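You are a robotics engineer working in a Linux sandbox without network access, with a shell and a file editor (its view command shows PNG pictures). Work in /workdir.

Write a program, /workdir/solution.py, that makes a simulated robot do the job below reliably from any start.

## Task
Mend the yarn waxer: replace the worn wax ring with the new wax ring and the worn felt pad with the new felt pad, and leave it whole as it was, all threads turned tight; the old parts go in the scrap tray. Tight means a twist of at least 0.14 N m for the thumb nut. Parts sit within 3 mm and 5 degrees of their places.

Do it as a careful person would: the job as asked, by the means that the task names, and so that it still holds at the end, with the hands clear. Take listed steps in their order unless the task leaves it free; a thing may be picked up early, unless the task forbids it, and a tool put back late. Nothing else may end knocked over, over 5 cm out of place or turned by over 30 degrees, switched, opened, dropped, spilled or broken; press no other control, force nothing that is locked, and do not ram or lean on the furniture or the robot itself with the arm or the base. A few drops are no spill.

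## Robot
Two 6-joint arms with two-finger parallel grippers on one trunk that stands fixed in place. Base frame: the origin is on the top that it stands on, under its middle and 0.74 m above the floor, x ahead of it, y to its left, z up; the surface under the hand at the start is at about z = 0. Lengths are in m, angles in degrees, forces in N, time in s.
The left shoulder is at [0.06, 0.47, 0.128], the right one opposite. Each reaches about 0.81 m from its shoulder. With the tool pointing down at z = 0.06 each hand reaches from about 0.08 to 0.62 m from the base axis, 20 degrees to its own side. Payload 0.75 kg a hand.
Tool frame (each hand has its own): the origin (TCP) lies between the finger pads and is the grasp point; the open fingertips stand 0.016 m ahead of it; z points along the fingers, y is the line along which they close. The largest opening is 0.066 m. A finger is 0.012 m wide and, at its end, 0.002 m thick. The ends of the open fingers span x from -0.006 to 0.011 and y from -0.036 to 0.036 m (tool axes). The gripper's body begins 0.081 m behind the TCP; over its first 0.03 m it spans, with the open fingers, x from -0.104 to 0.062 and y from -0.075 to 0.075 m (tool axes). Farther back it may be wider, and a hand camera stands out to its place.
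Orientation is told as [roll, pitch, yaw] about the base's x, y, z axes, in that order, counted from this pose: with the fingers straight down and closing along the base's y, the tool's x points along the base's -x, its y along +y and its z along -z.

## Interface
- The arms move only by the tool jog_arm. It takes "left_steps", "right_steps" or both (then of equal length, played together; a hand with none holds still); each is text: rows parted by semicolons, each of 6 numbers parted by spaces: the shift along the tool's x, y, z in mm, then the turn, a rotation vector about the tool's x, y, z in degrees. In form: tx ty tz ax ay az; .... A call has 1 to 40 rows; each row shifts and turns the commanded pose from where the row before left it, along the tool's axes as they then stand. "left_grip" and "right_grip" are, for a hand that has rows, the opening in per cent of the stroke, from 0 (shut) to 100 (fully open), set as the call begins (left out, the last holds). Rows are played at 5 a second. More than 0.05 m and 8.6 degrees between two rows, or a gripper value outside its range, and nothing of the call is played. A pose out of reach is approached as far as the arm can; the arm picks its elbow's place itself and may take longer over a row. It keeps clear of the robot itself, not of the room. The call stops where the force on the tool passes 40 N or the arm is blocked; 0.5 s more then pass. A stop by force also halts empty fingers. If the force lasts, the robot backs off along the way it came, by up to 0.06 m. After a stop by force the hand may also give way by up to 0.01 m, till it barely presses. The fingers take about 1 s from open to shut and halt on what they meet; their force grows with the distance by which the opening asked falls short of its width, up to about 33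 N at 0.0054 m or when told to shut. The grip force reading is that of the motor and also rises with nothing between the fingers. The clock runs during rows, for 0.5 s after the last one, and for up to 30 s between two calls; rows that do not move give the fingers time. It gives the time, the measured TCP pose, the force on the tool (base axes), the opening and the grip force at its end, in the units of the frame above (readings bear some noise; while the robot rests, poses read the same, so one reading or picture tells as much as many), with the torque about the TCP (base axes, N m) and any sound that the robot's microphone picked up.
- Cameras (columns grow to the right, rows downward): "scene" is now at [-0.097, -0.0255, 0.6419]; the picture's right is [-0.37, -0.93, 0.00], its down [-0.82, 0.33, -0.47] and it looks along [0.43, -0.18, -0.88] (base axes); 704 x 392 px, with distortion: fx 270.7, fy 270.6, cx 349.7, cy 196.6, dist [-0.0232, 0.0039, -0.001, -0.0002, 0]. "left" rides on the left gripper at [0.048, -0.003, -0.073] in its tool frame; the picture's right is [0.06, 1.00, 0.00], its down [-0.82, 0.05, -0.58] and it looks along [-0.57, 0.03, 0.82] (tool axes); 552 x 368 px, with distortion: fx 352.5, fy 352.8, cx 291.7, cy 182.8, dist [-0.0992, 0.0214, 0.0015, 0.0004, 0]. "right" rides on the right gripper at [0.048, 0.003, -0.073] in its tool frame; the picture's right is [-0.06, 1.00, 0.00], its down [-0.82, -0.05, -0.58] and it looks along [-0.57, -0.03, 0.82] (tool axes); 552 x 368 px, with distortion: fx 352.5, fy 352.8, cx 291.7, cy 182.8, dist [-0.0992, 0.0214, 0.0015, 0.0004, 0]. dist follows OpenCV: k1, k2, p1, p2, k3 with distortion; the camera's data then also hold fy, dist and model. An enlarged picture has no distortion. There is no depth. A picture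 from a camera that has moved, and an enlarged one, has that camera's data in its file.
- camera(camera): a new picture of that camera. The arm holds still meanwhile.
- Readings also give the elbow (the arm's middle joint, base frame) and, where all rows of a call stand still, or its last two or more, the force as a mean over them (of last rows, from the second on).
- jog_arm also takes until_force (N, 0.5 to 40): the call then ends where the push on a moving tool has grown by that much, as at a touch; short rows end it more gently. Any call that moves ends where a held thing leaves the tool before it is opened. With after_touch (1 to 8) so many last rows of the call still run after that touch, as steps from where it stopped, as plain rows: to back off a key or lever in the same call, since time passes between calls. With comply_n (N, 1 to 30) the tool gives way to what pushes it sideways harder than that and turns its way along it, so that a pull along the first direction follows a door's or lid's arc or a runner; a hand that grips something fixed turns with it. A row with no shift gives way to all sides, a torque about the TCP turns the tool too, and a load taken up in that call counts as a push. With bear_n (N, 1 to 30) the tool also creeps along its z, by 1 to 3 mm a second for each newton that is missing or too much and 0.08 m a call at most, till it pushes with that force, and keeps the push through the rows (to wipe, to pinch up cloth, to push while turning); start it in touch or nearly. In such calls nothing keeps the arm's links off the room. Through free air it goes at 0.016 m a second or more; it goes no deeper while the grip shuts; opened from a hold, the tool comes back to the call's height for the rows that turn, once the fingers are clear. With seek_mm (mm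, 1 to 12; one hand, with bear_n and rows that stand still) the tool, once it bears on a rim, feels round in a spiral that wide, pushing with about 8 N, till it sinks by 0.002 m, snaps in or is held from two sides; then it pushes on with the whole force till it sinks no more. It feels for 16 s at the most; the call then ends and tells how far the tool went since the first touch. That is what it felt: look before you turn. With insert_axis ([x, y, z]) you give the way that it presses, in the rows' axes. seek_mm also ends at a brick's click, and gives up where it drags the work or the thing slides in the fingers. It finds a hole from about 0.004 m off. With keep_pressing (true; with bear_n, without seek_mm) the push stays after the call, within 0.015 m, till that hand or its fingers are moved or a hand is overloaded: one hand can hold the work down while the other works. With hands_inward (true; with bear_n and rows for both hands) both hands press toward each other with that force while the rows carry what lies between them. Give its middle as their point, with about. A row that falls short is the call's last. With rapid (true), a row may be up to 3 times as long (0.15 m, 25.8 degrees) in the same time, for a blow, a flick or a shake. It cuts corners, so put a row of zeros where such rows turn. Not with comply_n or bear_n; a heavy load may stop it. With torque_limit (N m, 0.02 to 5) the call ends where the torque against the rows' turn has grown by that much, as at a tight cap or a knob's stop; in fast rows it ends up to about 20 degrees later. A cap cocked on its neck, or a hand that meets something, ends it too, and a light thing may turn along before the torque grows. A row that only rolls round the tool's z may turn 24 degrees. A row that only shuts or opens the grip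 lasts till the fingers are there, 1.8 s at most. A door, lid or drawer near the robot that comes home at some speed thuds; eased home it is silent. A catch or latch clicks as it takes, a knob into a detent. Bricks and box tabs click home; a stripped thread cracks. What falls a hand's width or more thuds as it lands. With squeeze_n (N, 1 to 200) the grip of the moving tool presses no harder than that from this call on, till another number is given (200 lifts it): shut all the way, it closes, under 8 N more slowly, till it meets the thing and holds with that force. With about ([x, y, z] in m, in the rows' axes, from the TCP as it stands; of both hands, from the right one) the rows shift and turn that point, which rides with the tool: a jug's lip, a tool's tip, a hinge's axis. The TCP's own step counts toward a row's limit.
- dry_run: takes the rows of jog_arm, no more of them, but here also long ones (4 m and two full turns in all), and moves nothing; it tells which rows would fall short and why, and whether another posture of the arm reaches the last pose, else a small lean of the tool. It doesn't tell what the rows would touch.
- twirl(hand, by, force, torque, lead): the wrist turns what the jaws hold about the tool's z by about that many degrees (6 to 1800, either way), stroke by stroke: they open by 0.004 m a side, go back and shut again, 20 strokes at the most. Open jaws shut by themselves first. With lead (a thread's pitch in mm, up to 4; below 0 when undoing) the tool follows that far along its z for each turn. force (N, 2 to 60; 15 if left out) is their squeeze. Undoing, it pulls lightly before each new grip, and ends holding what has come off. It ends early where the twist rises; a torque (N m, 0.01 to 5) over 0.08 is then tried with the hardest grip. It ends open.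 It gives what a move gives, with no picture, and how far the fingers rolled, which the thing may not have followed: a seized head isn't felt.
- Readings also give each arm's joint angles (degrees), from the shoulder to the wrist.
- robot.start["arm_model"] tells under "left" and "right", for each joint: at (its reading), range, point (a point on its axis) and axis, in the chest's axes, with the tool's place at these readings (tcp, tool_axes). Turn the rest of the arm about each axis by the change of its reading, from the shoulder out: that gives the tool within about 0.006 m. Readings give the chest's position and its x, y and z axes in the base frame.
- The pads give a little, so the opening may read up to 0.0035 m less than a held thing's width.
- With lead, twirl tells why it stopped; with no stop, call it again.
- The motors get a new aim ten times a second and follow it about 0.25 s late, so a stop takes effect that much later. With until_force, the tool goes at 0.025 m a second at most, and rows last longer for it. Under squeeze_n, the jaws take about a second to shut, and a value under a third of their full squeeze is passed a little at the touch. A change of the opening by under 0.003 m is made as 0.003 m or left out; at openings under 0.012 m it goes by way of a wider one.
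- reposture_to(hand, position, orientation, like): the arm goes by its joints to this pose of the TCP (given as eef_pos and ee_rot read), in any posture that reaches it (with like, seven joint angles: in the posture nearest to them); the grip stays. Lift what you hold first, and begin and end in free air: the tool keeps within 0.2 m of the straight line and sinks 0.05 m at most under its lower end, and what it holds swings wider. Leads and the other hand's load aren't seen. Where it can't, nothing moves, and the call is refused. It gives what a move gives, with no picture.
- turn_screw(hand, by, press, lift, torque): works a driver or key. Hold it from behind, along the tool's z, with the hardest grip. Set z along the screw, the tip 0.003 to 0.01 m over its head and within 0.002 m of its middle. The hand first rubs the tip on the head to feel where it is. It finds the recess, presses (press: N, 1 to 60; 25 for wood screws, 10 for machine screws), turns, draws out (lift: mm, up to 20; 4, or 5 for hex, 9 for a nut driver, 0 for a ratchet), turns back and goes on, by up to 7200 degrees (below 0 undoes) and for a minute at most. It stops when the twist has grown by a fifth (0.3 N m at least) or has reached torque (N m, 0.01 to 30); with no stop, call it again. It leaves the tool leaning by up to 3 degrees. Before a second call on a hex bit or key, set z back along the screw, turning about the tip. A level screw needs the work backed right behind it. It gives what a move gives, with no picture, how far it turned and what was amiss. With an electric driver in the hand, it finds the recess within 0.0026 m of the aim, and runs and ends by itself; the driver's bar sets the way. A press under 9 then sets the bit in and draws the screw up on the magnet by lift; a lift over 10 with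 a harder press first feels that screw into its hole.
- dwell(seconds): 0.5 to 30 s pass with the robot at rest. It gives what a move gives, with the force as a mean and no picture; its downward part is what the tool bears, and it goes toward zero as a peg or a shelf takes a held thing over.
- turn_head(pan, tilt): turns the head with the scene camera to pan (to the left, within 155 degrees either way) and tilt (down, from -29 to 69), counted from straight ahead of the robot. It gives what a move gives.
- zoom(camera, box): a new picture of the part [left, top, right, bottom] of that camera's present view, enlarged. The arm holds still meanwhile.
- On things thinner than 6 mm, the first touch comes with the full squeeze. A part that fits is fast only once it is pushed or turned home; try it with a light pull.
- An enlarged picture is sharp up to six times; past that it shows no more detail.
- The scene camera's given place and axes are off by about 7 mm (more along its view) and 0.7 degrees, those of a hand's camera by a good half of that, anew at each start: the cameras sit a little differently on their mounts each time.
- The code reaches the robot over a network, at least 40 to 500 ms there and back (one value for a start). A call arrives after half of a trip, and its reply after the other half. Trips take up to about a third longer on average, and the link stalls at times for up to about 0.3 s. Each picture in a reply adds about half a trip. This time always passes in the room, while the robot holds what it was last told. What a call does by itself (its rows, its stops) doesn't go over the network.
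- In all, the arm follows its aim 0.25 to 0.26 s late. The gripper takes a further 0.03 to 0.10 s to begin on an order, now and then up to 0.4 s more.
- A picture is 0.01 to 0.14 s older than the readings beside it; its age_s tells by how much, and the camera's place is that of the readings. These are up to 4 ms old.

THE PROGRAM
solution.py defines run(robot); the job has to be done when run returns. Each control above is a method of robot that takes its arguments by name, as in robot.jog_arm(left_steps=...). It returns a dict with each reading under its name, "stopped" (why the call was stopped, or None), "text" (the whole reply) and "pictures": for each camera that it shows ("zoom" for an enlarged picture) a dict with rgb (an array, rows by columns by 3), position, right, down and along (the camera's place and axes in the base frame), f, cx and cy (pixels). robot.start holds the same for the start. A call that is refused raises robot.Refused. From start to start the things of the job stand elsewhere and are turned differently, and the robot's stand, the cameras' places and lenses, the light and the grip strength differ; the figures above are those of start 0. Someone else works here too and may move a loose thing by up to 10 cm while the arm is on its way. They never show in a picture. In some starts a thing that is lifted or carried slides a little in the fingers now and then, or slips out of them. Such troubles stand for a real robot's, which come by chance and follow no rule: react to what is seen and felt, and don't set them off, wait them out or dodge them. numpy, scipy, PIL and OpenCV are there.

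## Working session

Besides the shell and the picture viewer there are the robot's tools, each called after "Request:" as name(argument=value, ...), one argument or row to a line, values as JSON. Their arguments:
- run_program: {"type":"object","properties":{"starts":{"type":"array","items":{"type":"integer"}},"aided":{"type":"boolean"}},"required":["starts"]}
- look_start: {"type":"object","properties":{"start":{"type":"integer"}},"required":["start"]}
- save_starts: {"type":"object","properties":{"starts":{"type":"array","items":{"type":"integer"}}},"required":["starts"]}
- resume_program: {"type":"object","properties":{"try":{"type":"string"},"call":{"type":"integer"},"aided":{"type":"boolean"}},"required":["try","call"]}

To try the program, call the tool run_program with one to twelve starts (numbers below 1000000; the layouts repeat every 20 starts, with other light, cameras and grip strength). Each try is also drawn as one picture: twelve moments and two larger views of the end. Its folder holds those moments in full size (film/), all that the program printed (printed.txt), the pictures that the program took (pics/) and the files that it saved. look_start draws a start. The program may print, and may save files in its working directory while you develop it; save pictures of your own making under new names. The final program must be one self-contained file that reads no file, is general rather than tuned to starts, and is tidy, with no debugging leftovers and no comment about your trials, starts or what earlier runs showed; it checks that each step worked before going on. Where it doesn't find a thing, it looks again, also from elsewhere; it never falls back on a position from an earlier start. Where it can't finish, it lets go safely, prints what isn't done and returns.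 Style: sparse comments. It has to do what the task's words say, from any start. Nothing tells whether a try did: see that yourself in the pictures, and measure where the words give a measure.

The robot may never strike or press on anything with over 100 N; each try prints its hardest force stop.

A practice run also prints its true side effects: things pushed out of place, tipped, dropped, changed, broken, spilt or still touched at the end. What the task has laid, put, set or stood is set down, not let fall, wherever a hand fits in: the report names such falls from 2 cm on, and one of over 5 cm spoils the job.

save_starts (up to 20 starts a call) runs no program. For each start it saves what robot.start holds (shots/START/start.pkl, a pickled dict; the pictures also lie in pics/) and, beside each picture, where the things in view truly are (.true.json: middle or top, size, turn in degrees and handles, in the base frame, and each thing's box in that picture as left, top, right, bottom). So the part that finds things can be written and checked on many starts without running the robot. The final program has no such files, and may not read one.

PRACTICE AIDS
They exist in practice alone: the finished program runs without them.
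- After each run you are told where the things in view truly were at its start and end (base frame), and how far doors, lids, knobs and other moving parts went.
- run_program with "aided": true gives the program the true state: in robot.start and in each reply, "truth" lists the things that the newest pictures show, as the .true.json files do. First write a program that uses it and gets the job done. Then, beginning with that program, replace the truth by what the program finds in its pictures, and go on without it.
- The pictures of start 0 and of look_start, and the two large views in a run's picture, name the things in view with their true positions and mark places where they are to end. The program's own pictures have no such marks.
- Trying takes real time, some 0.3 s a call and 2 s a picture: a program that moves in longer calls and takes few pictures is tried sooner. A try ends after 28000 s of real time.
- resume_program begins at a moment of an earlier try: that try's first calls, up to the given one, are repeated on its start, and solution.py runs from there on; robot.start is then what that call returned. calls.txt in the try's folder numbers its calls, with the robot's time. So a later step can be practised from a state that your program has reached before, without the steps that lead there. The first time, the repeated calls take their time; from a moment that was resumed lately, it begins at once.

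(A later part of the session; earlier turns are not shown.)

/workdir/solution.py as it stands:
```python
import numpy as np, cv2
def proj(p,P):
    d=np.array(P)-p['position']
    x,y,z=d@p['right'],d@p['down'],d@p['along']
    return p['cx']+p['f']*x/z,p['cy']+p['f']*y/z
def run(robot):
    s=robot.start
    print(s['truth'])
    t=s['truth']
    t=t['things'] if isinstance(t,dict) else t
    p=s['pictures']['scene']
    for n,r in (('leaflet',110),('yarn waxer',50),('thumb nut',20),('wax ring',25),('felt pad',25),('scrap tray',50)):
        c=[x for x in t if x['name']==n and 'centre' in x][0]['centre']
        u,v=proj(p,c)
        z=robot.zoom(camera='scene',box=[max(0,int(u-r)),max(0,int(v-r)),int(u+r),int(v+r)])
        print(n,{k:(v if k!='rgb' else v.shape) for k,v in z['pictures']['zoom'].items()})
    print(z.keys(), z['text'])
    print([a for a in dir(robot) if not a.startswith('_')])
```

Request:
run_program(
  starts=[15],
  aided=true,
)

```text
start 15: the program ran to its end; ended at 0 s after 6 calls; force stops 0; side effects: none; picture: runs/003_start15/film.png
truly, at the start (base frame, m): yarn waxer middle [0.186, -0.174, 0.054], turned -129.0 degrees; porcelain disc middle [0.186, -0.174, 0.039], turned -129.0 degrees; wax ring middle [0.185, 0.125, 0.02], turned 125.0 degrees; porcelain disc middle [0.186, -0.174, 0.064], turned -129.0 degrees; felt pad middle [0.242, 0.077, 0.017], turned 105.0 degrees; brass weight middle [0.186, -0.174, 0.086], turned -129.0 degrees; thumb nut middle [0.186, -0.174, 0.105], turned -129.0 degrees; worn felt pad middle [0.186, -0.174, 0.073], turned -129.0 degrees; scrap tray top [0.234, -0.452, 0.004], turned -80.0 degrees; leaflet middle [0.501, -0.214, 0.133], turned -87.0 degrees; scrap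 tray middle [0.234, -0.452, 0.011], turned -80.0 degrees
truly, at the end (base frame, m): yarn waxer middle [0.186, -0.174, 0.054], turned -129.0 degrees; porcelain disc middle [0.186, -0.174, 0.039], turned -129.0 degrees; wax ring middle [0.185, 0.125, 0.02], turned 125.0 degrees; porcelain disc middle [0.186, -0.174, 0.064], turned -129.0 degrees; felt pad middle [0.242, 0.077, 0.017], turned 105.0 degrees; brass weight middle [0.186, -0.174, 0.086], turned -129.0 degrees; thumb nut middle [0.186, -0.174, 0.105], turned -129.0 degrees; worn felt pad middle [0.186, -0.174, 0.073], turned -129.0 degrees; scrap tray top [0.234, -0.452, 0.004], turned -80.0 degrees; leaflet middle [0.501, -0.214, 0.133], turned -87.0 degrees; scrap tray middle [0.234, -0.452, 0.011], turned -80.0 degrees
-129.0, 'tilt': 0, 'foot_top_z': [0.078, 0.094]}, {'name': 'thumb nut', 'centre': [0.186, -0.174, 0.105], 'size': [0.03, 0.03, 0.019], 'yaw': -129.0, 'tilt': 0, 'foot_top_z': [0.096, 0.115]}, {'name': 'worn felt pad', 'centre': [0.186, -0.174, 0.073], 'size': [0.032, 0.032, 0.009], 'yaw': -129.0, 'tilt': 0, 'foot_top_z': [0.069, 0.078]}, {'name': 'scrap tray', 'top': [0.234, -0.452, 0.004], 'size': [0.144, 0.114], 'yaw': -80.0}, {'name': 'leaflet', 'centre': [0.501, -0.214, 0.133], 'size': [0.42, 0.193, 0.265], 'yaw': -87.0, 'tilt': 0, 'foot_top_z': [0.0, 0.265]}, {'name': 'scrap tray', 'centre': [0.234, -0.452, 0.011], 'size': [0.15, 0.12, 0.022], 'yaw': -80.0, 'tilt': 0, 'foot_top_z': [0.0, 0.022]}]
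leaflet {'position': array([-0.1028, -0.0446,  0.6463]), 'right': array([-0.6158, -0.7879,  0.    ]), 'down': array([-0.6722,  0.5254, -0.5217]), 'along': array([ 0.411 , -0.3213, -0.8531]), 'f': 519.8, 'cx': 523.3, 'cy': 355.1, 'age_s': 0.045, 'rgb': (390, 704, 3)}
yarn waxer {'position': array([-0.1028, -0.0446,  0.6463]), 'right': array([-0.6158, -0.7879,  0.    ]), 'down': array([-0.6722,  0.5254, -0.5217]), 'along': array([ 0.411 , -0.3213, -0.8531]), 'f': 1137.8, 'cx': 483.5, 'cy': 115.3, 'age_s': 0.048, 'rgb': (390, 704, 3)}
thumb nut {'position': array([-0.1028, -0.0446,  0.6463]), 'right': array([-0.6158, -0.7879,  0.    ]), 'down': array([-0.6722,  0.5254, -0.5217]), 'along': array([ 0.411 , -0.3213, -0.8531]), 'f': 2846.9, 'cx': 699.7, 'cy': 103.3, 'age_s': 0.038, 'rgb': (390, 704, 3)}
wax ring {'position': array([-0.1028, -0.0446,  0.6463]), 'right': array([-0.6158, -0.7879,  0.    ]), 'down': array([-0.6722,  0.5254, -0.5217]), 'along': array([ 0.411 , -0.3213, -0.8531]), 'f': 2225.1, 'cx': 1526.3, 'cy': -639.9, 'age_s': 0.041, 'rgb': (390, 704, 3)}
felt pad {'position': array([-0.1028, -0.0446,  0.6463]), 'right': array([-0.6158, -0.7879,  0.    ]), 'down': array([-0.6722,  0.5254, -0.5217]), 'along': array([ 0.411 , -0.3213, -0.8531]), 'f': 2243.5, 'cx': 1447.8, 'cy': -365.9, 'age_s': 0.021, 'rgb': (390, 704, 3)}
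scrap tray {'position': array([-0.1028, -0.0446,  0.6463]), 'right': array([-0.6158, -0.7879,  0.    ]), 'down': array([-0.6722,  0.5254, -0.5217]), 'along': array([ 0.411 , -0.3213, -0.8531]), 'f': 1137.8, 'cx': 194.2, 'cy': 349.7, 'age_s': 0.024, 'rgb': (390, 704, 3)}
dict_keys(['stopped', 'text', '3.89 times; it has an f, cx and cy of its own', 'truth', 'pictures']) 3.89 times; it has an f, cx and cy of its own
['Refused', 'start']
```

```bash
cd /workdir; python3 -c "
import json,pickle
for s in range(20):
    t=json.load(open(f'shots/{s}/pics/000_scene.true.json'))['things']
    d=pickle.load(open(f'shots/{s}/start.pkl','rb'))
    o={x['name']:x for x in t if 'centre' in x}
    f=lambda n:'%.3f %.3f %4d'%(o[n]['centre'][0],o[n]['centre'][1],o[n]['yaw']) if n in o else '-'*16
    print(s,'W',f('yarn waxer'),'| B',f('waxer parts board'),'| T',f('scrap tray'),'| L',f('leaflet'),'| r',f('wax ring')[:-5],'| p',f('felt pad')[:-5],'|',d['left_eef_pos'],d['right_eef_pos'])
"; ls runs/003_start15 runs/003_start15/*; cat runs/003_start15/calls.txt; python3 -c "
import cv2,glob,numpy as np
f=sorted(glob.glob('runs/003_start15/pics/*zoom*.png'));print(f)
ims=[cv2.imread(x) for x in f]
cv2.imwrite('pics/m.png',np.vstack([np.hstack(ims[i:i+2]) for i in (0,2,4)]))"
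```

```text
0 W 0.232 -0.053  -66 | B 0.288 0.201  -84 | T 0.344 -0.312  -83 | L 0.552 -0.024  -87 | r 0.263 0.159 | p 0.180 0.205 | [0.3363, 0.1042, 0.2389] [0.35, -0.2273, 0.2407]
1 W 0.156 -0.090  -99 | B 0.229 0.171 -101 | T 0.218 -0.330  -60 | L 0.502 -0.116  -92 | r 0.133 0.153 | p 0.214 0.185 | [0.3477, 0.058, 0.2384] [0.3111, -0.2792, 0.2981]
2 W 0.307 -0.087  -93 | B 0.272 0.242  -98 | T 0.285 -0.337  -95 | L 0.518 -0.152 -100 | r 0.265 0.207 | p 0.197 0.245 | [0.346, 0.0662, 0.2389] [0.354, -0.2209, 0.2406]
3 W 0.219 -0.120 -106 | B 0.198 0.150  -89 | T 0.218 -0.345  -83 | L 0.431 -0.123  -90 | r 0.170 0.129 | p 0.262 0.141 | [0.3953, 0.4709, 0.2032] [0.2733, -0.3175, 0.3636]
4 W 0.247 -0.046 -107 | B 0.231 0.206  -96 | T 0.246 -0.340  -95 | L 0.478 -0.033  -92 | r 0.167 0.246 | p 0.215 0.211 | [0.2749, 0.0867, 0.277] [0.3088, -0.1705, 0.2405]
5 W 0.260 0.006  -71 | B 0.346 0.273  -87 | T 0.331 -0.267  -87 | L 0.606 -0.034  -88 | r 0.246 0.226 | p 0.417 0.214 | [0.3559, 0.2187, 0.2398] [0.3288, -0.1281, 0.2399]
6 W 0.140 -0.020  -77 | B 0.217 0.260  -73 | T 0.209 -0.273 -108 | L 0.497 -0.079  -84 | r 0.188 0.223 | p 0.288 0.212 | [0.3186, 0.1515, 0.2397] [0.3322, -0.1194, 0.263]
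7 W 0.206 -0.152 -141 | B ---------------- | T 0.236 -0.427  -93 | L 0.494 -0.116  -95 | r 0.146 0.056 | p 0.212 0.154 | [0.3962, 0.4709, 0.2695] [0.2498, -0.383, 0.276]
8 W 0.235 -0.049  -72 | B 0.337 0.203  -91 | T 0.361 -0.349  -95 | L 0.588 -0.028  -88 | r 0.322 0.202 | p 0.376 0.202 | [0.3297, 0.125, 0.2396] [0.306, -0.1765, 0.2948]
9 W 0.345 -0.089  -81 | B 0.279 0.212  -97 | T 0.263 -0.303  -84 | L 0.551 -0.144  -92 | r 0.207 0.180 | p 0.315 0.181 | [0.34, 0.0929, 0.239] [0.3156, -0.157, 0.2403]
10 W 0.197 -0.051  -41 | B 0.332 0.267  -91 | T 0.346 -0.301  -70 | L 0.595 0.088  -93 | r 0.228 0.192 | p 0.406 0.189 | [0.3417, 0.089, 0.239] [0.3483, -0.2299, 0.2409]
11 W 0.337 -0.121  -79 | B 0.332 0.202  -76 | T 0.309 -0.368  -86 | L 0.556 -0.193  -81 | r 0.293 0.199 | p 0.379 0.242 | [0.2856, 0.0404, 0.2597] [0.3514, -0.2246, 0.2404]
12 W 0.253 -0.028 -103 | B 0.345 0.255  -90 | T 0.303 -0.270 -107 | L 0.585 0.035  -85 | r 0.347 0.214 | p 0.229 0.268 | [0.3151, 0.159, 0.2401] [0.3162, -0.1576, 0.2399]
13 W 0.349 -0.011  -97 | B 0.345 0.255  -90 | T 0.315 -0.289  -96 | L 0.557 -0.103  -81 | r 0.229 0.171 | p 0.245 0.281 | [0.3217, 0.1438, 0.2399] [0.3321, -0.1186, 0.2399]
14 W 0.177 -0.093  -60 | B 0.230 0.170 -101 | T 0.253 -0.380  -92 | L 0.501 -0.112  -88 | r 0.171 0.152 | p 0.252 0.131 | [0.3955, 0.4696, 0.2034] [0.3145, -0.3211, 0.3554]
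15 W 0.186 -0.174 -129 | B ---------------- | T 0.234 -0.452  -80 | L 0.501 -0.214  -87 | r 0.185 0.125 | p 0.242 0.077 | [0.3966, 0.4706, 0.2608] [0.3866, -0.4007, 0.2665]
16 W 0.152 -0.166  -49 | B ---------------- | T 0.274 -0.406  -75 | L 0.481 -0.124  -92 | r 0.198 0.061 | p 0.218 0.138 | [0.3966, 0.4693, 0.2821] [0.3024, -0.3358, 0.2886]
17 W 0.183 -0.050 -112 | B 0.297 0.227  -93 | T 0.278 -0.347  -76 | L 0.546 -0.078  -84 | r 0.279 0.250 | p 0.234 0.184 | [0.2751, 0.0867, 0.2848] [0.3022, -0.182, 0.2405]
18 W 0.313 -0.077  -69 | B 0.280 0.185 -103 | T 0.340 -0.308 -105 | L 0.560 -0.059  -93 | r 0.179 0.185 | p 0.267 0.162 | [0.3422, 0.084, 0.239] [0.3488, -0.229, 0.2404]
19 W 0.191 -0.030 -108 | B 0.294 0.240  -88 | T 0.334 -0.295  -97 | L 0.541 -0.103  -88 | r 0.361 0.245 | p 0.259 0.236 | [0.273, 0.0943, 0.2788] [0.3377, -0.1016, 0.2391]
runs/003_start15/calls.txt
runs/003_start15/film.png
runs/003_start15/printed.txt
runs/003_start15/solution.py

runs/003_start15:
calls.txt
film
film.png
pics
printed.txt
solution.py

runs/003_start15/film:
00_0s.png
01_0s.png
02_0s.png
03_0s.png
04_0s.png
05_0s.png
06_0s.png
07_0s.png
08_0s.png
09_0s.png
10_0s.png
11_0s.png

runs/003_start15/pics:
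000_left.json
000_left.png
000_right.json
000_right.png
000_scene.json
000_scene.png
001_zoom.json
001_zoom.png
002_zoom.json
002_zoom.png
003_zoom.json
003_zoom.png
004_zoom.json
004_zoom.png
005_zoom.json
005_zoom.png
006_zoom.json
006_zoom.png
1 0.1 s zoom
2 0.1 s zoom
3 0.2 s zoom
4 0.3 s zoom
5 0.4 s zoom
6 0.4 s zoom
['runs/003_start15/pics/001_zoom.png', 'runs/003_start15/pics/002_zoom.png', 'runs/003_start15/pics/003_zoom.png', 'runs/003_start15/pics/004_zoom.png', 'runs/003_start15/pics/005_zoom.png', 'runs/003_start15/pics/006_zoom.png']
```

View /workdir/pics/m.png

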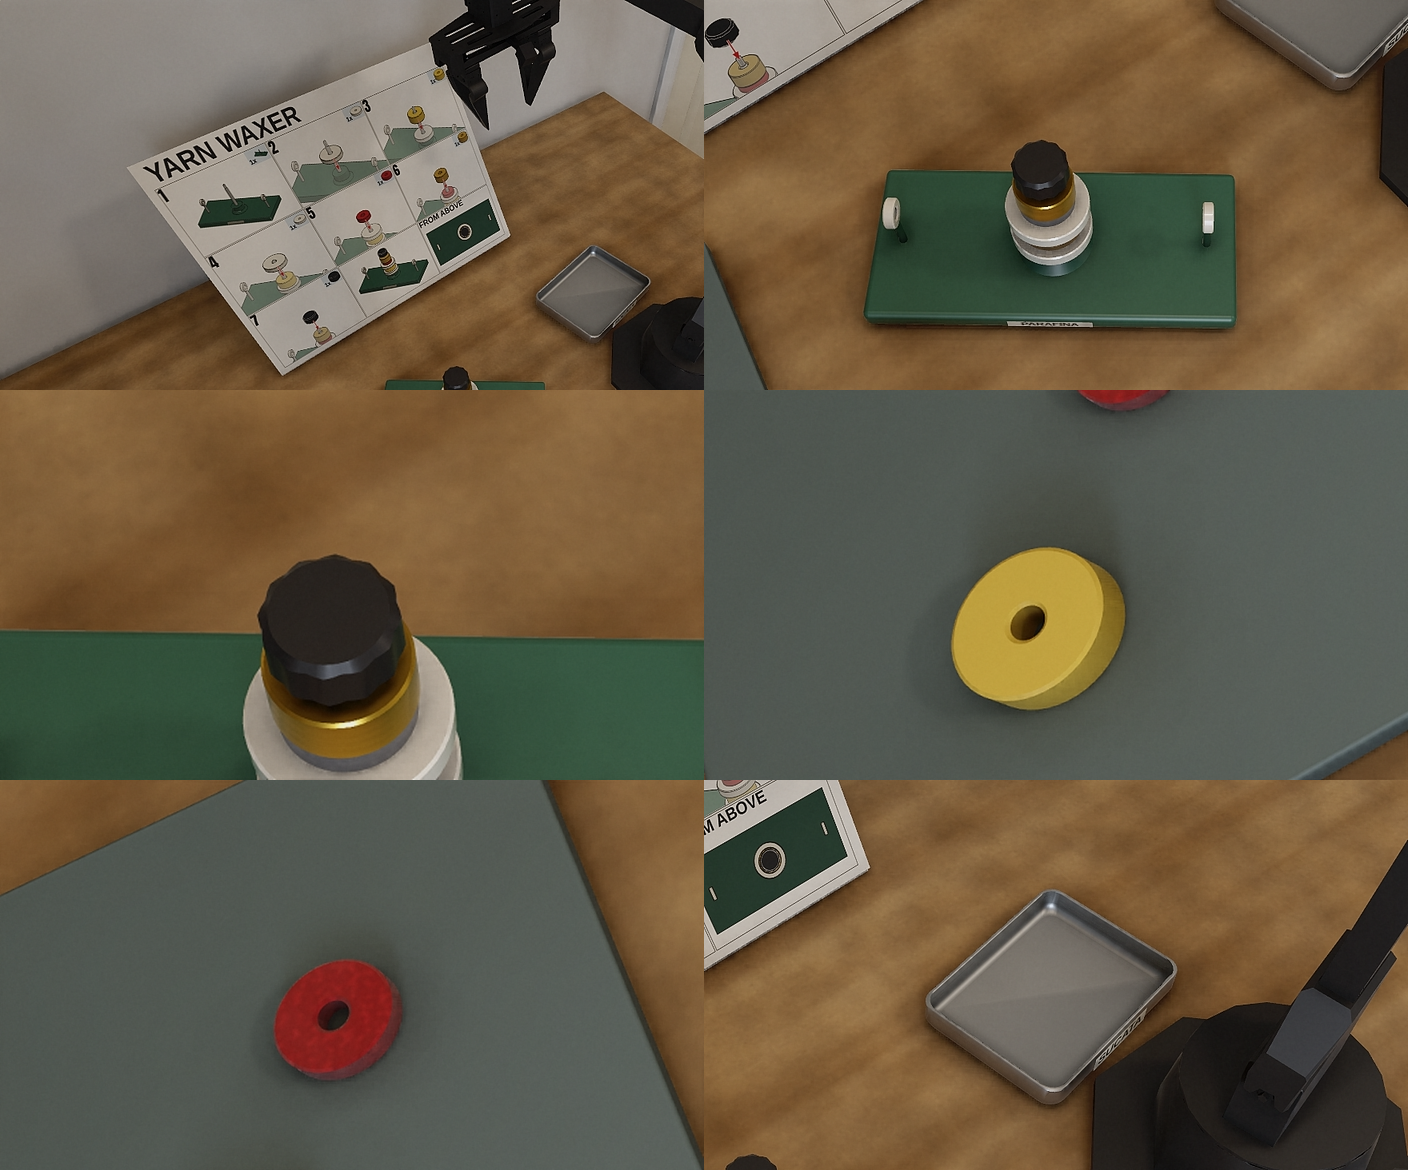

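```bash
mkdir -p /workdir/dev; cd /workdir; cat > dev/lib0.py <<'E'
import numpy as np, cv2, pickle, time
from scipy.spatial.transform import Rotation as Rot
np.set_printoptions(precision=4,suppress=True,linewidth=160)
R0=np.diag([-1.,1.,-1.])
def rot(rpy): return Rot.from_euler('xyz',rpy,degrees=True).as_matrix()@R0
def rpy(R): return Rot.from_matrix(R@R0).as_euler('xyz',degrees=True)
LOG=[]
def truth(r,name):
    t=r['truth']
    c=[x for x in t if x['name']==name and 'centre' in x]
    return c
class Arm:
    def __init__(s,robot,side):
        s.robot=robot;s.side=side;s.take(robot.start);s.cp=s.p.copy();s.cR=s.R.copy()
    def take(s,r):
        s.last=r
        if s.side+'_eef_pos' in r:
            s.p=np.array(r[s.side+'_eef_pos']);s.R=rot(r[s.side+'_ee_rot'])
            s.f=np.array(r[s.side+'_ft_force']);s.w=r[s.side+'_gripper_width']
    def rows(s,p,R,step=0.03,turn=7,still=0):
        rv=Rot.from_matrix(s.cR.T@R).as_rotvec()
        n=int(max(1,np.ceil(np.linalg.norm(p-s.cp)/step),np.ceil(np.degrees(np.linalg.norm(rv))/turn)))
        out=[];cR=s.cR
        for i in range(n):
            d=cR.T@(p-s.cp)/n
            out.append(list(d*1000)+list(np.degrees(rv/n)))
            cR=cR@Rot.from_rotvec(rv/n).as_matrix()
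        out+=[[0]*6]*still
        return '; '.join(' '.join('%.3f'%v for v in r) for r in out)
    def go(s,p,R=None,step=0.03,still=0,grip=None,tag='',**kw):
        p=np.array(p,float);R=s.cR if R is None else R
        kw[s.side+'_steps']=s.rows(p,R,step,still=still)
        if grip is not None: kw[s.side+'_grip']=grip
        r=s.robot.jog_arm(**kw);s.cp=p;s.cR=R;s.take(r);s.show(tag)
        return r
    def show(s,tag=''):
        r=s.last
        print(tag,'t',r.get('clock'),'cmd',s.cp,'err',np.round((s.p-s.cp)*1000,1),'rpy',r[s.side+'_ee_rot'],'f',s.f,'tq',r[s.side+'_wrist_torque'],'w',s.w,r[s.side+'_gripper_force'],'stop',r['stopped'],list(r['pictures']))
    def pic(s,tag='',box=None):
        r=s.robot.camera(camera=s.side) if box is None else s.robot.zoom(camera=s.side,box=box)
        p=r['pictures'][s.side if box is None else 'zoom']
        LOG.append(dict(tag=tag,pic=p,truth=r.get('truth'),p=s.p.copy(),R=s.R.copy(),w=s.w,q=s.last.get(s.side+'_joint angles'),side=s.side))
        return p
def save(): pickle.dump(LOG,open('log.pkl','wb'))
E
cat > dev/e1.py <<'E'
def run(robot):
    s=robot.start
    W=np.array(truth(s,'yarn waxer')[0]['centre']);W[2]=0
    a=Arm(robot,'right');l=Arm(robot,'left')
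    r=l.go([0.25,0.3,0.25],R0)
    print(r['text']);print(r.keys())
    for i in range(2): a.go(a.cp,tag='zero')
    a.go(W+[0,0,0.22],R0);a.pic('a')
    for i in range(2): a.go(a.cp,tag='zero')
    a.go(W+[0,0,0.18],R0,still=2);a.pic('b')
    a.go(W+[0,0,0.15],R0,still=2);a.pic('c')
    for d in (1,2,3,4,3,2,1,0,-1,-2):
        a.go(W+[d*0.001,0,0.15],R0)
    for d in (1,2,3,4,3,2,1,0,-1,-2):
        a.go(W+[0,d*0.001,0.15],R0)
    a.go(W+[0,0,0.15],rot([0,0,45]),still=2);a.pic('d')
    a.go(W+[0,0,0.15],rot([0,0,-45]),still=2);a.pic('e')
    a.go(W+[0,0,0.15],R0,still=2,grip=0);a.pic('f')
    a.go(W+[0,0,0.15],R0,still=4,grip=50);a.pic('g')
    robot.camera(camera='scene')
    save()
E
cat dev/lib0.py dev/e1.py > solution.py
```

```text
(no output)
```

Request:
run_program(
  starts=[0],
  aided=true,
)

```text
start 0: the program ran to its end; ended at 37 s after 40 calls; force stops 0; side effects: none; picture: runs/004_start0/film.png
truly, at the start (base frame, m): yarn waxer middle [0.232, -0.053, 0.054], turned -66.0 degrees; porcelain disc middle [0.232, -0.053, 0.039], turned -66.0 degrees; wax ring middle [0.263, 0.159, 0.02], turned 143.0 degrees; porcelain disc middle [0.232, -0.053, 0.064], turned -66.0 degrees; felt pad middle [0.18, 0.205, 0.017], turned -45.0 degrees; brass weight middle [0.232, -0.053, 0.086], turned -66.0 degrees; thumb nut middle [0.232, -0.053, 0.105], turned -66.0 degrees; scrap tray top [0.344, -0.312, 0.004], turned -83.0 degrees; scrap tray middle [0.344, -0.312, 0.011], turned -83.0 degrees; waxer parts board middle [0.288, 0.201, 0.006], turned -84.0 degrees; leaflet middle [0.552, -0.024, 0.133], turned -87.0 degrees
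truly, at the end (base frame, m): yarn waxer middle [0.232, -0.053, 0.054], turned -66.0 degrees; porcelain disc middle [0.232, -0.053, 0.039], turned -66.0 degrees; wax ring middle [0.263, 0.159, 0.02], turned 143.0 degrees; porcelain disc middle [0.232, -0.053, 0.064], turned -66.0 degrees; felt pad middle [0.18, 0.205, 0.017], turned -45.0 degrees; brass weight middle [0.232, -0.053, 0.086], turned -66.0 degrees; thumb nut middle [0.232, -0.053, 0.105], turned -66.0 degrees; worn felt pad middle [0.232, -0.053, 0.073], turned -66.0 degrees; scrap tray top [0.344, -0.312, 0.004], turned -83.0 degrees; waxer parts board middle [0.288, 0.201, 0.006], turned -84.0 degrees; scrap tray middle [0.344, -0.312, 0.011], turned -83.0 degrees; leaflet middle [0.552, -0.024, 0.133], turned -87.0 degrees
q [0.02, 0.02, -0.01] w 0.0661 0.1 stop None []
 t 16.7 cmd [ 0.232 -0.053  0.15 ] err [ 2.  -0.8  0.9] rpy [-0.3, -0.3, 0.2] f [-0.1 -2.4  0. ] tq [0.0, 0.01, 0.01] w 0.0661 0.0 stop None []
 t 17.5 cmd [ 0.231 -0.053  0.15 ] err [ 2.1 -0.4  0.4] rpy [-0.3, -0.3, 0.1] f [0.7 2.  0.9] tq [-0.06, 0.07, 0.01] w 0.0661 0.2 stop None []
 t 18.3 cmd [ 0.23  -0.053  0.15 ] err [ 2.9 -0.4  0.3] rpy [-0.3, -0.3, 0.2] f [1.2 1.3 1.5] tq [-0.08, 0.09, 0.02] w 0.0661 0.0 stop None []
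 t 19.1 cmd [ 0.232 -0.052  0.15 ] err [ 0.9 -1.4  0.2] rpy [-0.3, -0.3, 0.2] f [ 1.2 -0.9  0.4] tq [-0.04, 0.04, 0.0] w 0.0661 0.1 stop None []
 t 19.9 cmd [ 0.232 -0.051  0.15 ] err [ 0.9 -2.3  0.2] rpy [-0.3, -0.3, 0.2] f [-0.9 -4.6 -0.4] tq [0.0, 0.04, 0.01] w 0.0661 0.1 stop None []
 t 20.6 cmd [ 0.232 -0.05   0.15 ] err [ 0.7 -2.9 -0.6] rpy [-0.5, -0.2, 0.2] f [-3.1 -6.8 -2.8] tq [0.09, 0.0, 0.01] w 0.0661 0.0 stop None []
 t 21.4 cmd [ 0.232 -0.049  0.15 ] err [ 1.7 -2.5 -0.7] rpy [-0.3, -0.3, 0.2] f [-2.  -6.  -2.2] tq [0.22, -0.03, -0.01] w 0.0661 0.0 stop None []
 t 22.2 cmd [ 0.232 -0.05   0.15 ] err [ 1.7 -1.5 -0.7] rpy [-0.3, -0.3, 0.2] f [-0.4 -2.7 -0.4] tq [0.08, 0.01, 0.03] w 0.0661 0.1 stop None []
 t 23.0 cmd [ 0.232 -0.051  0.15 ] err [ 1.7 -0.5 -0.7] rpy [-0.3, -0.3, 0.2] f [0.7 1.1 0.9] tq [0.01, 0.06, 0.01] w 0.0661 0.0 stop None []
 t 23.8 cmd [ 0.232 -0.052  0.15 ] err [ 1.6  0.2 -1.4] rpy [-0.4, -0.2, 0.2] f [1.3 3.5 1.6] tq [-0.05, 0.08, 0.02] w 0.0661 0.1 stop None []
 t 24.6 cmd [ 0.232 -0.053  0.15 ] err [ 1.4  0.8 -1.9] rpy [-0.5, -0.2, 0.2] f [1.6 5.  1.7] tq [-0.05, 0.0, -0.02] w 0.0661 0.1 stop None []
 t 25.4 cmd [ 0.232 -0.054  0.15 ] err [ 0.3 -0.3 -4.1] rpy [-0.9, 0.0, 0.2] f [1.2 5.6 1.5] tq [-0.15, 0.13, -0.01] w 0.0661 0.1 stop None []
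 t 26.1 cmd [ 0.232 -0.055  0.15 ] err [ 0.3  0.7 -4.2] rpy [-0.9, 0.0, 0.2] f [3.  5.1 0.7] tq [-0.1, 0.07, 0.01] w 0.0661 0.0 stop None []
 t 28.5 cmd [ 0.232 -0.053  0.15 ] err [ 0.3 -1.3 -4. ] rpy [-0.6, 0.6, 44.7] f [-0.1 -1.3 -0.9] tq [-0.01, -0.01, 0.0] w 0.0661 0.1 stop None []
 t 32.2 cmd [ 0.232 -0.053  0.15 ] err [ 0.4 -1.2 -3.6] rpy [-0.6, -0.7, -44.8] f [-0.7 -2.1 -1.7] tq [0.02, -0.02, 0.03] w 0.0661 0.1 stop None []
 t 34.7 cmd [ 0.232 -0.053  0.15 ] err [ 0.7 -0.8 -3.5] rpy [-0.8, -0.1, 0.0] f [-1.5 -2.8  0.1] tq [0.01, 0.01, -0.05] w 0.0 23.2 stop None []
 t 36.8 cmd [ 0.232 -0.053  0.15 ] err [ 0.8 -0.7 -3.3] rpy [-0.8, -0.1, 0.0] f [-0.7 -1.8 -1.5] tq [0.02, -0.01, -0.03] w 0.0331 0.1 stop None []
```

```bash
cd /workdir; head -40 runs/004_start0/printed.txt | cut -c1-330; ls runs/004_start0 runs/004_start0/pics; cat > dev/mont.py <<'E'
import cv2,sys,numpy as np
def mont(ims,cols,out,scale=1):
    h=max(i.shape[0] for i in ims);w=max(i.shape[1] for i in ims)
    rows=(len(ims)+cols-1)//cols
    m=np.zeros((rows*h,cols*w,3),np.uint8)
    for k,i in enumerate(ims): m[k//cols*h:k//cols*h+i.shape[0],k%cols*w:k%cols*w+i.shape[1]]=i
    if scale!=1: m=cv2.resize(m,None,fx=scale,fy=scale,interpolation=cv2.INTER_AREA if scale<1 else cv2.INTER_CUBIC)
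    cv2.imwrite(out,m)
if __name__=='__main__':
    ims=[]
    for f in sys.argv[3:]:
        i=cv2.imread(f);cv2.putText(i,f.split('/')[-1][:9],(3,14),0,0.5,(255,255,0),1);ims.append(i)
    mont(ims,int(sys.argv[1]),'/workdir/pics/m.png',float(sys.argv[2]))
E
python3 dev/mont.py 3 0.85 $(ls runs/004_start0/pics/*.png | tail -8)
```

```text
 t 2.2 cmd [0.25 0.3  0.25] err [ 1.4 -1.3  1.3] rpy [-0.6, -0.2, 0.1] f [ 2.4 -2.4  0.9] tq [-0.12, -0.21, -0.01] w 0.0661 0.0 stop None []
clock: 2.2
left_eef_pos: [0.2514, 0.2987, 0.2513]
left_ee_rot: [-0.6, -0.2, 0.1]
left_ft_force: [2.4, -2.4, 0.9]
left_wrist_torque: [-0.12, -0.21, -0.01]
left_gripper_width: 0.0661
left_gripper_force: 0.0
left_joint angles: [41.6, -19.5, 0.0, 105.6, 0.3, 93.4, 41.7]
left_elbow: [0.0271, 0.499, 0.4311]
right_eef_pos: [0.3499, -0.2274, 0.2405]
right_ee_rot: [-0.5, 0.6, 0.2]
right_ft_force: [1.5, 1.2, 2.3]
right_wrist_torque: [-0.06, 0.09, -0.02]
right_gripper_width: 0.0661
right_gripper_force: 0.0
right_joint angles: [39.9, 4.2, 0.0, 82.5, 0.0, 94.1, 39.6]
right_elbow: [0.1219, -0.4179, 0.4227]
left joints allow a turn about the tool's z of: [210.0, -130.0]
chest position: [-0.0001, -0.0001, 0.1278]
chest axes: [[1.0, 0.0, 0.0], [0.0, 1.0, 0.0], [0.0, 0.0, 1.0]]
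head pan, tilt: [-22.0, 62.1]
dict_keys(['stopped', 'text', 'clock', 'left_eef_pos', 'left_ee_rot', 'left_ft_force', 'left_wrist_torque', 'left_gripper_width', 'left_gripper_force', 'left_joint angles', 'left_elbow', 'right_eef_pos', 'right_ee_rot', 'right_ft_force', 'right_wrist_torque', 'right_gripper_width', 'right_gripper_force', 'right_joint angles', 'r
zero t 3.0 cmd [ 0.35   -0.2273  0.2407] err [-0.1 -0.1 -0.2] rpy [-0.5, 0.6, 0.2] f [2.  0.3 1.3] tq [-0.09, 0.07, 0.01] w 0.0661 0.1 stop None []
zero t 3.7 cmd [ 0.35   -0.2273  0.2407] err [-0.1 -0.1 -0.2] rpy [-0.5, 0.6, 0.2] f [1.9 1.2 1.4] tq [-0.06, 0.09, 0.01] w 0.0661 0.1 stop None []
 t 5.9 cmd [ 0.232 -0.053  0.22 ] err [-0.5 -2.2 -2. ] rpy [-0.3, -0.2, 0.4] f [-3.  -6.8 -4.5] tq [0.15, -0.01, 0.01] w 0.0661 0.1 stop None []
zero t 6.8 cmd [ 0.232 -0.053  0.22 ] err [-0.4 -2.  -1.5] rpy [-0.3, -0.2, 0.3] f [-3.5 -7.7 -3.8] tq [0.2, 0.02, 0.02] w 0.0661 0.1 stop None []
zero t 7.6 cmd [ 0.232 -0.053  0.22 ] err [-0.5 -1.8 -1.5] rpy [-0.3, -0.2, 0.3] f [-2.6 -5.9 -3.1] tq [0.19, -0.04, 0.02] w 0.0661 0.2 stop None []
 t 9.0 cmd [ 0.232 -0.053  0.18 ] err [1.  0.9 3.5] rpy [0.0, -0.4, 0.3] f [1.1 1.4 2.6] tq [-0.16, 0.15, 0.0] w 0.0661 0.1 stop None []
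 t 10.3 cmd [ 0.232 -0.053  0.15 ] err [ 0.8 -0.6  3.8] rpy [0.0, -0.4, 0.1] f [0.7 0.6 2.5] tq [-0.16, 0.1, -0.03] w 0.0661 0.0 stop None []
 t 11.2 cmd [ 0.233 -0.053  0.15 ] err [-0.1 -0.7  2.6] rpy [-0.1, -0.3, 0.1] f [-1.2 -1.8  1.7] tq [-0.05, 0.1, 0.01] w 0.0661 0.1 stop None []
 t 12.0 cmd [ 0.234 -0.053  0.15 ] err [-1.1 -0.7  2.5] rpy [-0.1, -0.3, 0.1] f [-0.9 -1.9  0.5] tq [-0.03, 0.07, 0.03] w 0.0661 0.0 stop None []
 t 12.8 cmd [ 0.235 -0.053  0.15 ] err [-1.8 -0.8  2.4] rpy [-0.1, -0.3, 0.1] f [-1.4 -1.4  0.6] tq [-0.03, 0.05, -0.04] w 0.0661 0.1 stop None []
 t 13.6 cmd [ 0.236 -0.053  0.15 ] err [-1.4 -1.4  0.9] rpy [-0.3, -0.3, 0.1] f [-2.2 -4.  -1.9] tq [0.04, 0.04, -0.03] w 0.0661 0.1 stop None []
 t 14.4 cmd [ 0.235 -0.053  0.15 ] err [-0.4 -1.3  0.9] rpy [-0.3, -0.3, 0.1] f [-1.9 -4.7 -1.5] tq [0.07, -0.04, 0.0] w 0.0661 0.1 stop None []
 t 15.2 cmd [ 0.234 -0.053  0.15 ] err [ 0.7 -1.3  0.8] rpy [-0.3, -0.3, 0.1] f [-1.7 -1.4  0.4] tq [0.06, 0.04, 0.01] w 0.0661 0.0 stop None []
 t 15.9 cmd [ 0.233 -0.053  0.15 ] err [ 1.7 -1.3  0.8] rpy [-0.3, -0.3, 0.1] f [-0.4 -1.4  1. ] tq [0.02, 0.02, -0.01] w 0.0661 0.1 stop None []
 t 16.7 cmd [ 0.232 -0.053  0.15 ] err [ 2.  -0.8  0.9] rpy [-0.3, -0.3, 0.2] f [-0.1 -2.4  0. ] tq [0.0, 0.01, 0.01] w 0.0661 0.0 stop None []
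 t 17.5 cmd [ 0.231 -0.053  0.15 ] err [ 2.1 -0.4  0.4] rpy [-0.3, -0.3, 0.1] f [0.7 2.  0.9] tq [-0.06, 0.07, 0.01] w 0.0661 0.2 stop None []
 t 18.3 cmd [ 0.23  -0.053  0.15 ] err [ 2.9 -0.4  0.3] rpy [-0.3, -0.3, 0.2] f [1.2 1.3 1.5] tq [-0.08, 0.09, 0.02] w 0.0661 0.0 stop None []
runs/004_start0:
calls.txt
film
film.png
log.pkl
pics
printed.txt
solution.py

runs/004_start0/pics:
000_left.json
000_left.png
000_right.json
000_right.png
000_scene.json
000_scene.png
006_right.json
006_right.png
010_right.json
010_right.png
012_right.json
012_right.png
038_right.json
038_right.png
040_right.json
040_right.png
043_right.json
043_right.png
045_right.json
045_right.png
046_scene.json
046_scene.png
```

View /workdir/pics/m.png

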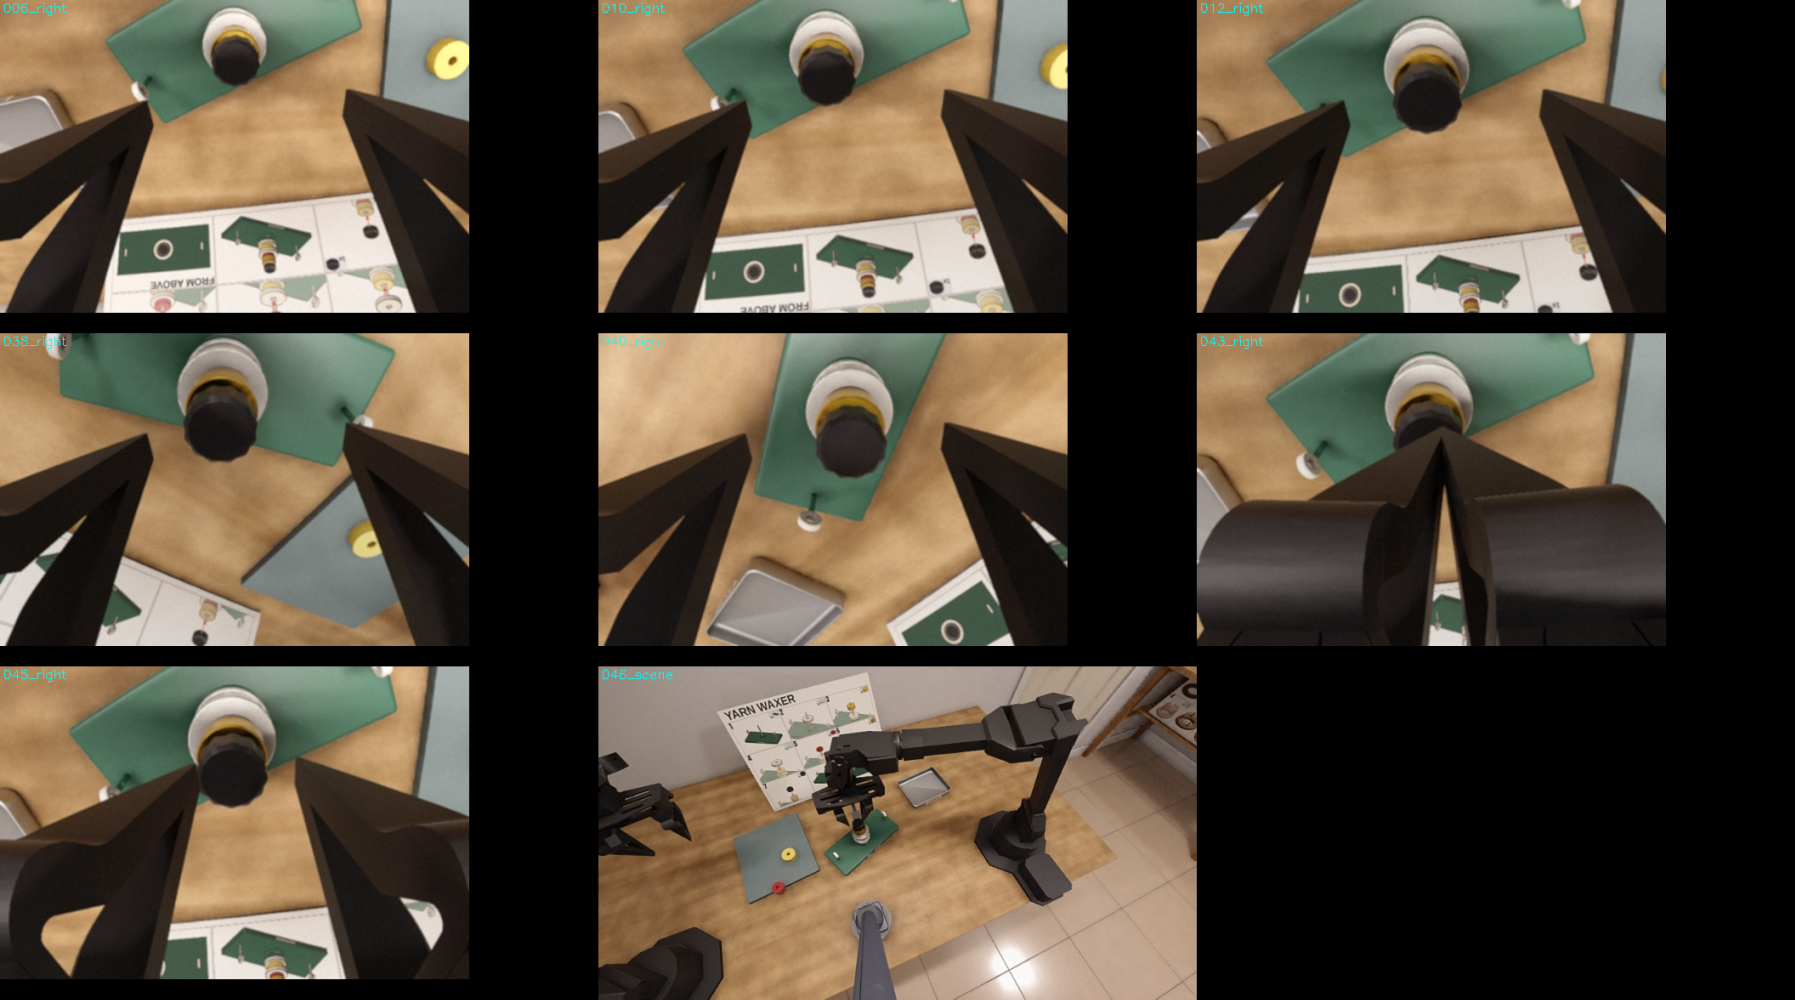

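```bash
cd /workdir; cat >> dev/lib0.py <<'E'
class Kin:
    def __init__(s,start,side):
        m=start['arm_model'][side];k=[0,1,3,4,5,6]
        s.at=np.radians(m['at'])[k];s.pt=np.array(m['point'])[k]+start['chest position'];s.ax=np.array(m['axis'])[k]
        s.ax/=np.linalg.norm(s.ax,axis=1)[:,None]
        s.tcp=np.array(m['tcp'])+start['chest position'];s.R=Rot.from_matrix(np.array(m['tool_axes']).T).as_matrix()
    def fk(s,q):
        R=np.eye(3);t=np.zeros(3);A=[];P=[]
        for i in range(6):
            A.append(R@s.ax[i]);P.append(R@s.pt[i]+t)
            Q=Rot.from_rotvec(s.ax[i]*(q[i]-s.at[i])).as_matrix()
            t=R@(s.pt[i]-Q@s.pt[i])+t;R=R@Q
        p=R@s.tcp+t;A=np.array(A)
        return p,R@s.R,np.vstack([np.cross(A,p-np.array(P)).T,A.T])
    def ik(s,p,R,q):
        q=np.array(q,float)
        for i in range(30):
            a,B,J=s.fk(q);e=np.r_[p-a,Rot.from_matrix(R@B.T).as_rotvec()]
            d=np.linalg.solve(J.T@J+1e-6*np.eye(6),J.T@e);q+=d*min(1,0.3/max(1e-9,abs(d).max()))
            if abs(d).max()<1e-7:break
        return q
E
cat > dev/e2.py <<'E'
def run(robot):
    s=robot.start
    W=np.array(truth(s,'yarn waxer')[0]['centre']);W[2]=0
    a=Arm(robot,'right');l=Arm(robot,'left');K=Kin(s,'right')
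    def show(tag=''):
        if 'right_joint angles' not in a.last: return
        q=np.radians(a.last['right_joint angles'])[[0,1,3,4,5,6]]
        qm=K.ik(a.p,a.R,q);qc=K.ik(a.cp,a.cR,q)
        print(tag,np.round((a.cp-W)*1000,1),'e',np.round((a.p-a.cp)*1000,1),'qc',np.round(np.degrees(qc),2),'dq',np.round(np.degrees(qm-qc),2),'f',a.f)
    a.show=show
    l.go([0.25,0.3,0.25],R0)
    u=W-[0.06,-0.47,0];u/=np.linalg.norm(u);t=np.array([-u[1],u[0],0]);z=np.array([0,0,1.])
    c=W+0.15*z
    a.go(c+0.07*z,R0)
    print('repeat')
    for k,d in enumerate([0,0,0,0.5,1,1.5,2,-1]):
        a.go(c+0.03*z-0.01*t);a.go(c+0.01*z+d*0.001*(t+u));a.go(c+d*0.001*(t+u),still=1,tag='*')
    print('down')
    a.go(c+0.04*z-0.01*t)
    for h in (30,25,20,18,16,14,12,11,10,9,8,7,6,5): a.go(c+h*0.001*z)
    print('tang')
    for h in (0.5,1,1.5,2,2.5,3,3.5,4,3,2,1,0,-1,-2,-3,-4): a.go(c+0.005*z+h*0.001*t)
    save()
E
cat dev/lib0.py dev/e2.py > solution.py
```

```text
(no output)
```

Request:
run_program(
  starts=[0],
  aided=true,
)

```text
start 0: the program ran to its end; ended at 51 s after 57 calls; force stops 0; side effects: none; picture: runs/005_start0/film.png
truly, at the start (base frame, m): yarn waxer middle [0.232, -0.053, 0.054], turned -66.0 degrees; porcelain disc middle [0.232, -0.053, 0.039], turned -66.0 degrees; wax ring middle [0.263, 0.159, 0.02], turned 143.0 degrees; porcelain disc middle [0.232, -0.053, 0.064], turned -66.0 degrees; felt pad middle [0.18, 0.205, 0.017], turned -45.0 degrees; brass weight middle [0.232, -0.053, 0.086], turned -66.0 degrees; thumb nut middle [0.232, -0.053, 0.105], turned -66.0 degrees; scrap tray top [0.344, -0.312, 0.004], turned -83.0 degrees; scrap tray middle [0.344, -0.312, 0.011], turned -83.0 degrees; waxer parts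 board middle [0.288, 0.201, 0.006], turned -84.0 degrees; leaflet middle [0.552, -0.024, 0.133], turned -87.0 degrees
truly, at the end (base frame, m): yarn waxer middle [0.232, -0.053, 0.054], turned -66.0 degrees; porcelain disc middle [0.232, -0.053, 0.039], turned -66.0 degrees; wax ring middle [0.263, 0.159, 0.02], turned 143.0 degrees; porcelain disc middle [0.232, -0.053, 0.064], turned -66.0 degrees; felt pad middle [0.18, 0.205, 0.017], turned -45.0 degrees; brass weight middle [0.232, -0.053, 0.086], turned -66.0 degrees; thumb nut middle [0.232, -0.053, 0.105], turned -66.0 degrees; worn felt pad middle [0.232, -0.053, 0.073], turned -66.0 degrees; scrap tray top [0.344, -0.312, 0.004], turned -83.0 degrees; waxer parts board middle [0.288, 0.201, 0.006], turned -84.0 degrees; scrap tray middle [0.344, -0.312, 0.011], turned -83.0 degrees; leaflet middle [0.552, -0.024, 0.133], turned -87.0 degrees
]
 [  0.   0. 156.] e [1.3 0.  1.2] qc [67.57 18.88 78.14  0.04 82.99 67.52] dq [ 0.02  0.19 -0.51 -0.39  0.49 -0.13] f [1.2 2.9 2.6]
 [  0.   0. 155.] e [1.4 0.4 2. ] qc [67.57 18.9  78.29  0.04 82.81 67.52] dq [ 0.03  0.25 -0.76 -0.39  0.67 -0.12] f [2.3 2.7 2.7]
tang
 [ -0.5   0.2 155. ] e [ 1.6 -0.4  0. ] qc [67.63 18.9  78.29  0.04 82.81 67.59] dq [-0.01  0.23 -0.34 -0.43  0.37 -0.16] f [1.1 2.6 2.3]
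 [ -0.9   0.4 155. ] e [ 2.  -0.6 -0.1] qc [67.7  18.91 78.29  0.04 82.81 67.65] dq [-0.08  0.23 -0.33 -0.43  0.35 -0.22] f [0.5 1.5 1.6]
 [ -1.4   0.6 155. ] e [ 2.1 -0.6 -0.5] qc [67.76 18.91 78.29  0.04 82.81 67.71] dq [-0.08  0.25 -0.27 -0.43  0.28 -0.23] f [-0.3  1.3  1.5]
 [ -1.8   0.8 155. ] e [ 1.6 -0.8 -0.5] qc [67.82 18.91 78.29  0.04 82.81 67.78] dq [-0.04  0.18 -0.17 -0.43  0.25 -0.19] f [0.3 1.2 0.9]
 [ -2.3   1.  155. ] e [ 1.5 -0.8 -0.5] qc [67.89 18.91 78.29  0.04 82.81 67.84] dq [-0.02  0.17 -0.16 -0.43  0.25 -0.17] f [-0.6 -1.8 -0.8]
 [ -2.8   1.1 155. ] e [ 1.9 -0.9 -0.5] qc [67.95 18.91 78.29  0.04 82.81 67.9 ] dq [-0.08  0.16 -0.14 -0.43  0.24 -0.22] f [-0.2 -1.1 -0.8]
 [ -3.2   1.3 155. ] e [ 1.8 -0.6 -0.4] qc [68.01 18.91 78.29  0.04 82.81 67.97] dq [-0.06  0.21 -0.24 -0.43  0.29 -0.2 ] f [-0.7 -2.8 -1.2]
 [ -3.7   1.5 155. ] e [ 1.4 -0.5 -0.5] qc [68.08 18.91 78.29  0.04 82.81 68.03] dq [ 0.    0.2  -0.21 -0.43  0.26 -0.15] f [0.6 1.9 3. ]
 [ -2.8   1.1 155. ] e [ 0.5 -0.1 -0.6] qc [67.95 18.91 78.29  0.04 82.81 67.9 ] dq [ 0.13  0.21 -0.19 -0.43  0.25 -0.02] f [-0.2 -1.   0.2]
 [ -1.8   0.8 155. ] e [-0.5  0.3 -0.7] qc [67.82 18.91 78.29  0.04 82.81 67.78] dq [ 0.26  0.23 -0.21 -0.43  0.24  0.11] f [-0.8  0.1  0. ]
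 [ -0.9   0.4 155. ] e [-0.8  0.5 -0.8] qc [67.7  18.91 78.29  0.04 82.81 67.65] dq [ 0.31  0.24 -0.21 -0.43  0.23  0.26] f [-0.6  0.3  1. ]
 [  0.   0. 155.] e [-0.9  0.6 -0.9] qc [67.57 18.9  78.29  0.04 82.81 67.52] dq [ 0.32  0.25 -0.2  -0.43  0.21  0.28] f [0.1 1.5 0.8]
 [  0.9  -0.4 155. ] e [-0.2  0.4 -0.9] qc [67.44 18.91 78.29  0.04 82.81 67.39] dq [ 0.24  0.26 -0.21 -0.43  0.21  0.19] f [0.7 2.  1.7]
 [  1.8  -0.8 155. ] e [-0.9  0.7 -1. ] qc [67.32 18.91 78.29  0.04 82.81 67.27] dq [ 0.33  0.25 -0.19 -0.43  0.19  0.19] f [-0.8 -0.3  0.7]
 [  2.8  -1.1 155. ] e [-0.7  0.5 -0.9] qc [67.19 18.91 78.29  0.04 82.81 67.14] dq [ 0.3   0.25 -0.2  -0.43  0.21  0.25] f [0.6 0.9 0.8]
 [  3.7  -1.5 155. ] e [-1.   0.4 -0.9] qc [67.06 18.91 78.29  0.04 82.82 67.01] dq [ 0.33  0.2  -0.13 -0.43  0.18  0.28] f [1.2 1.6 0.7]
```

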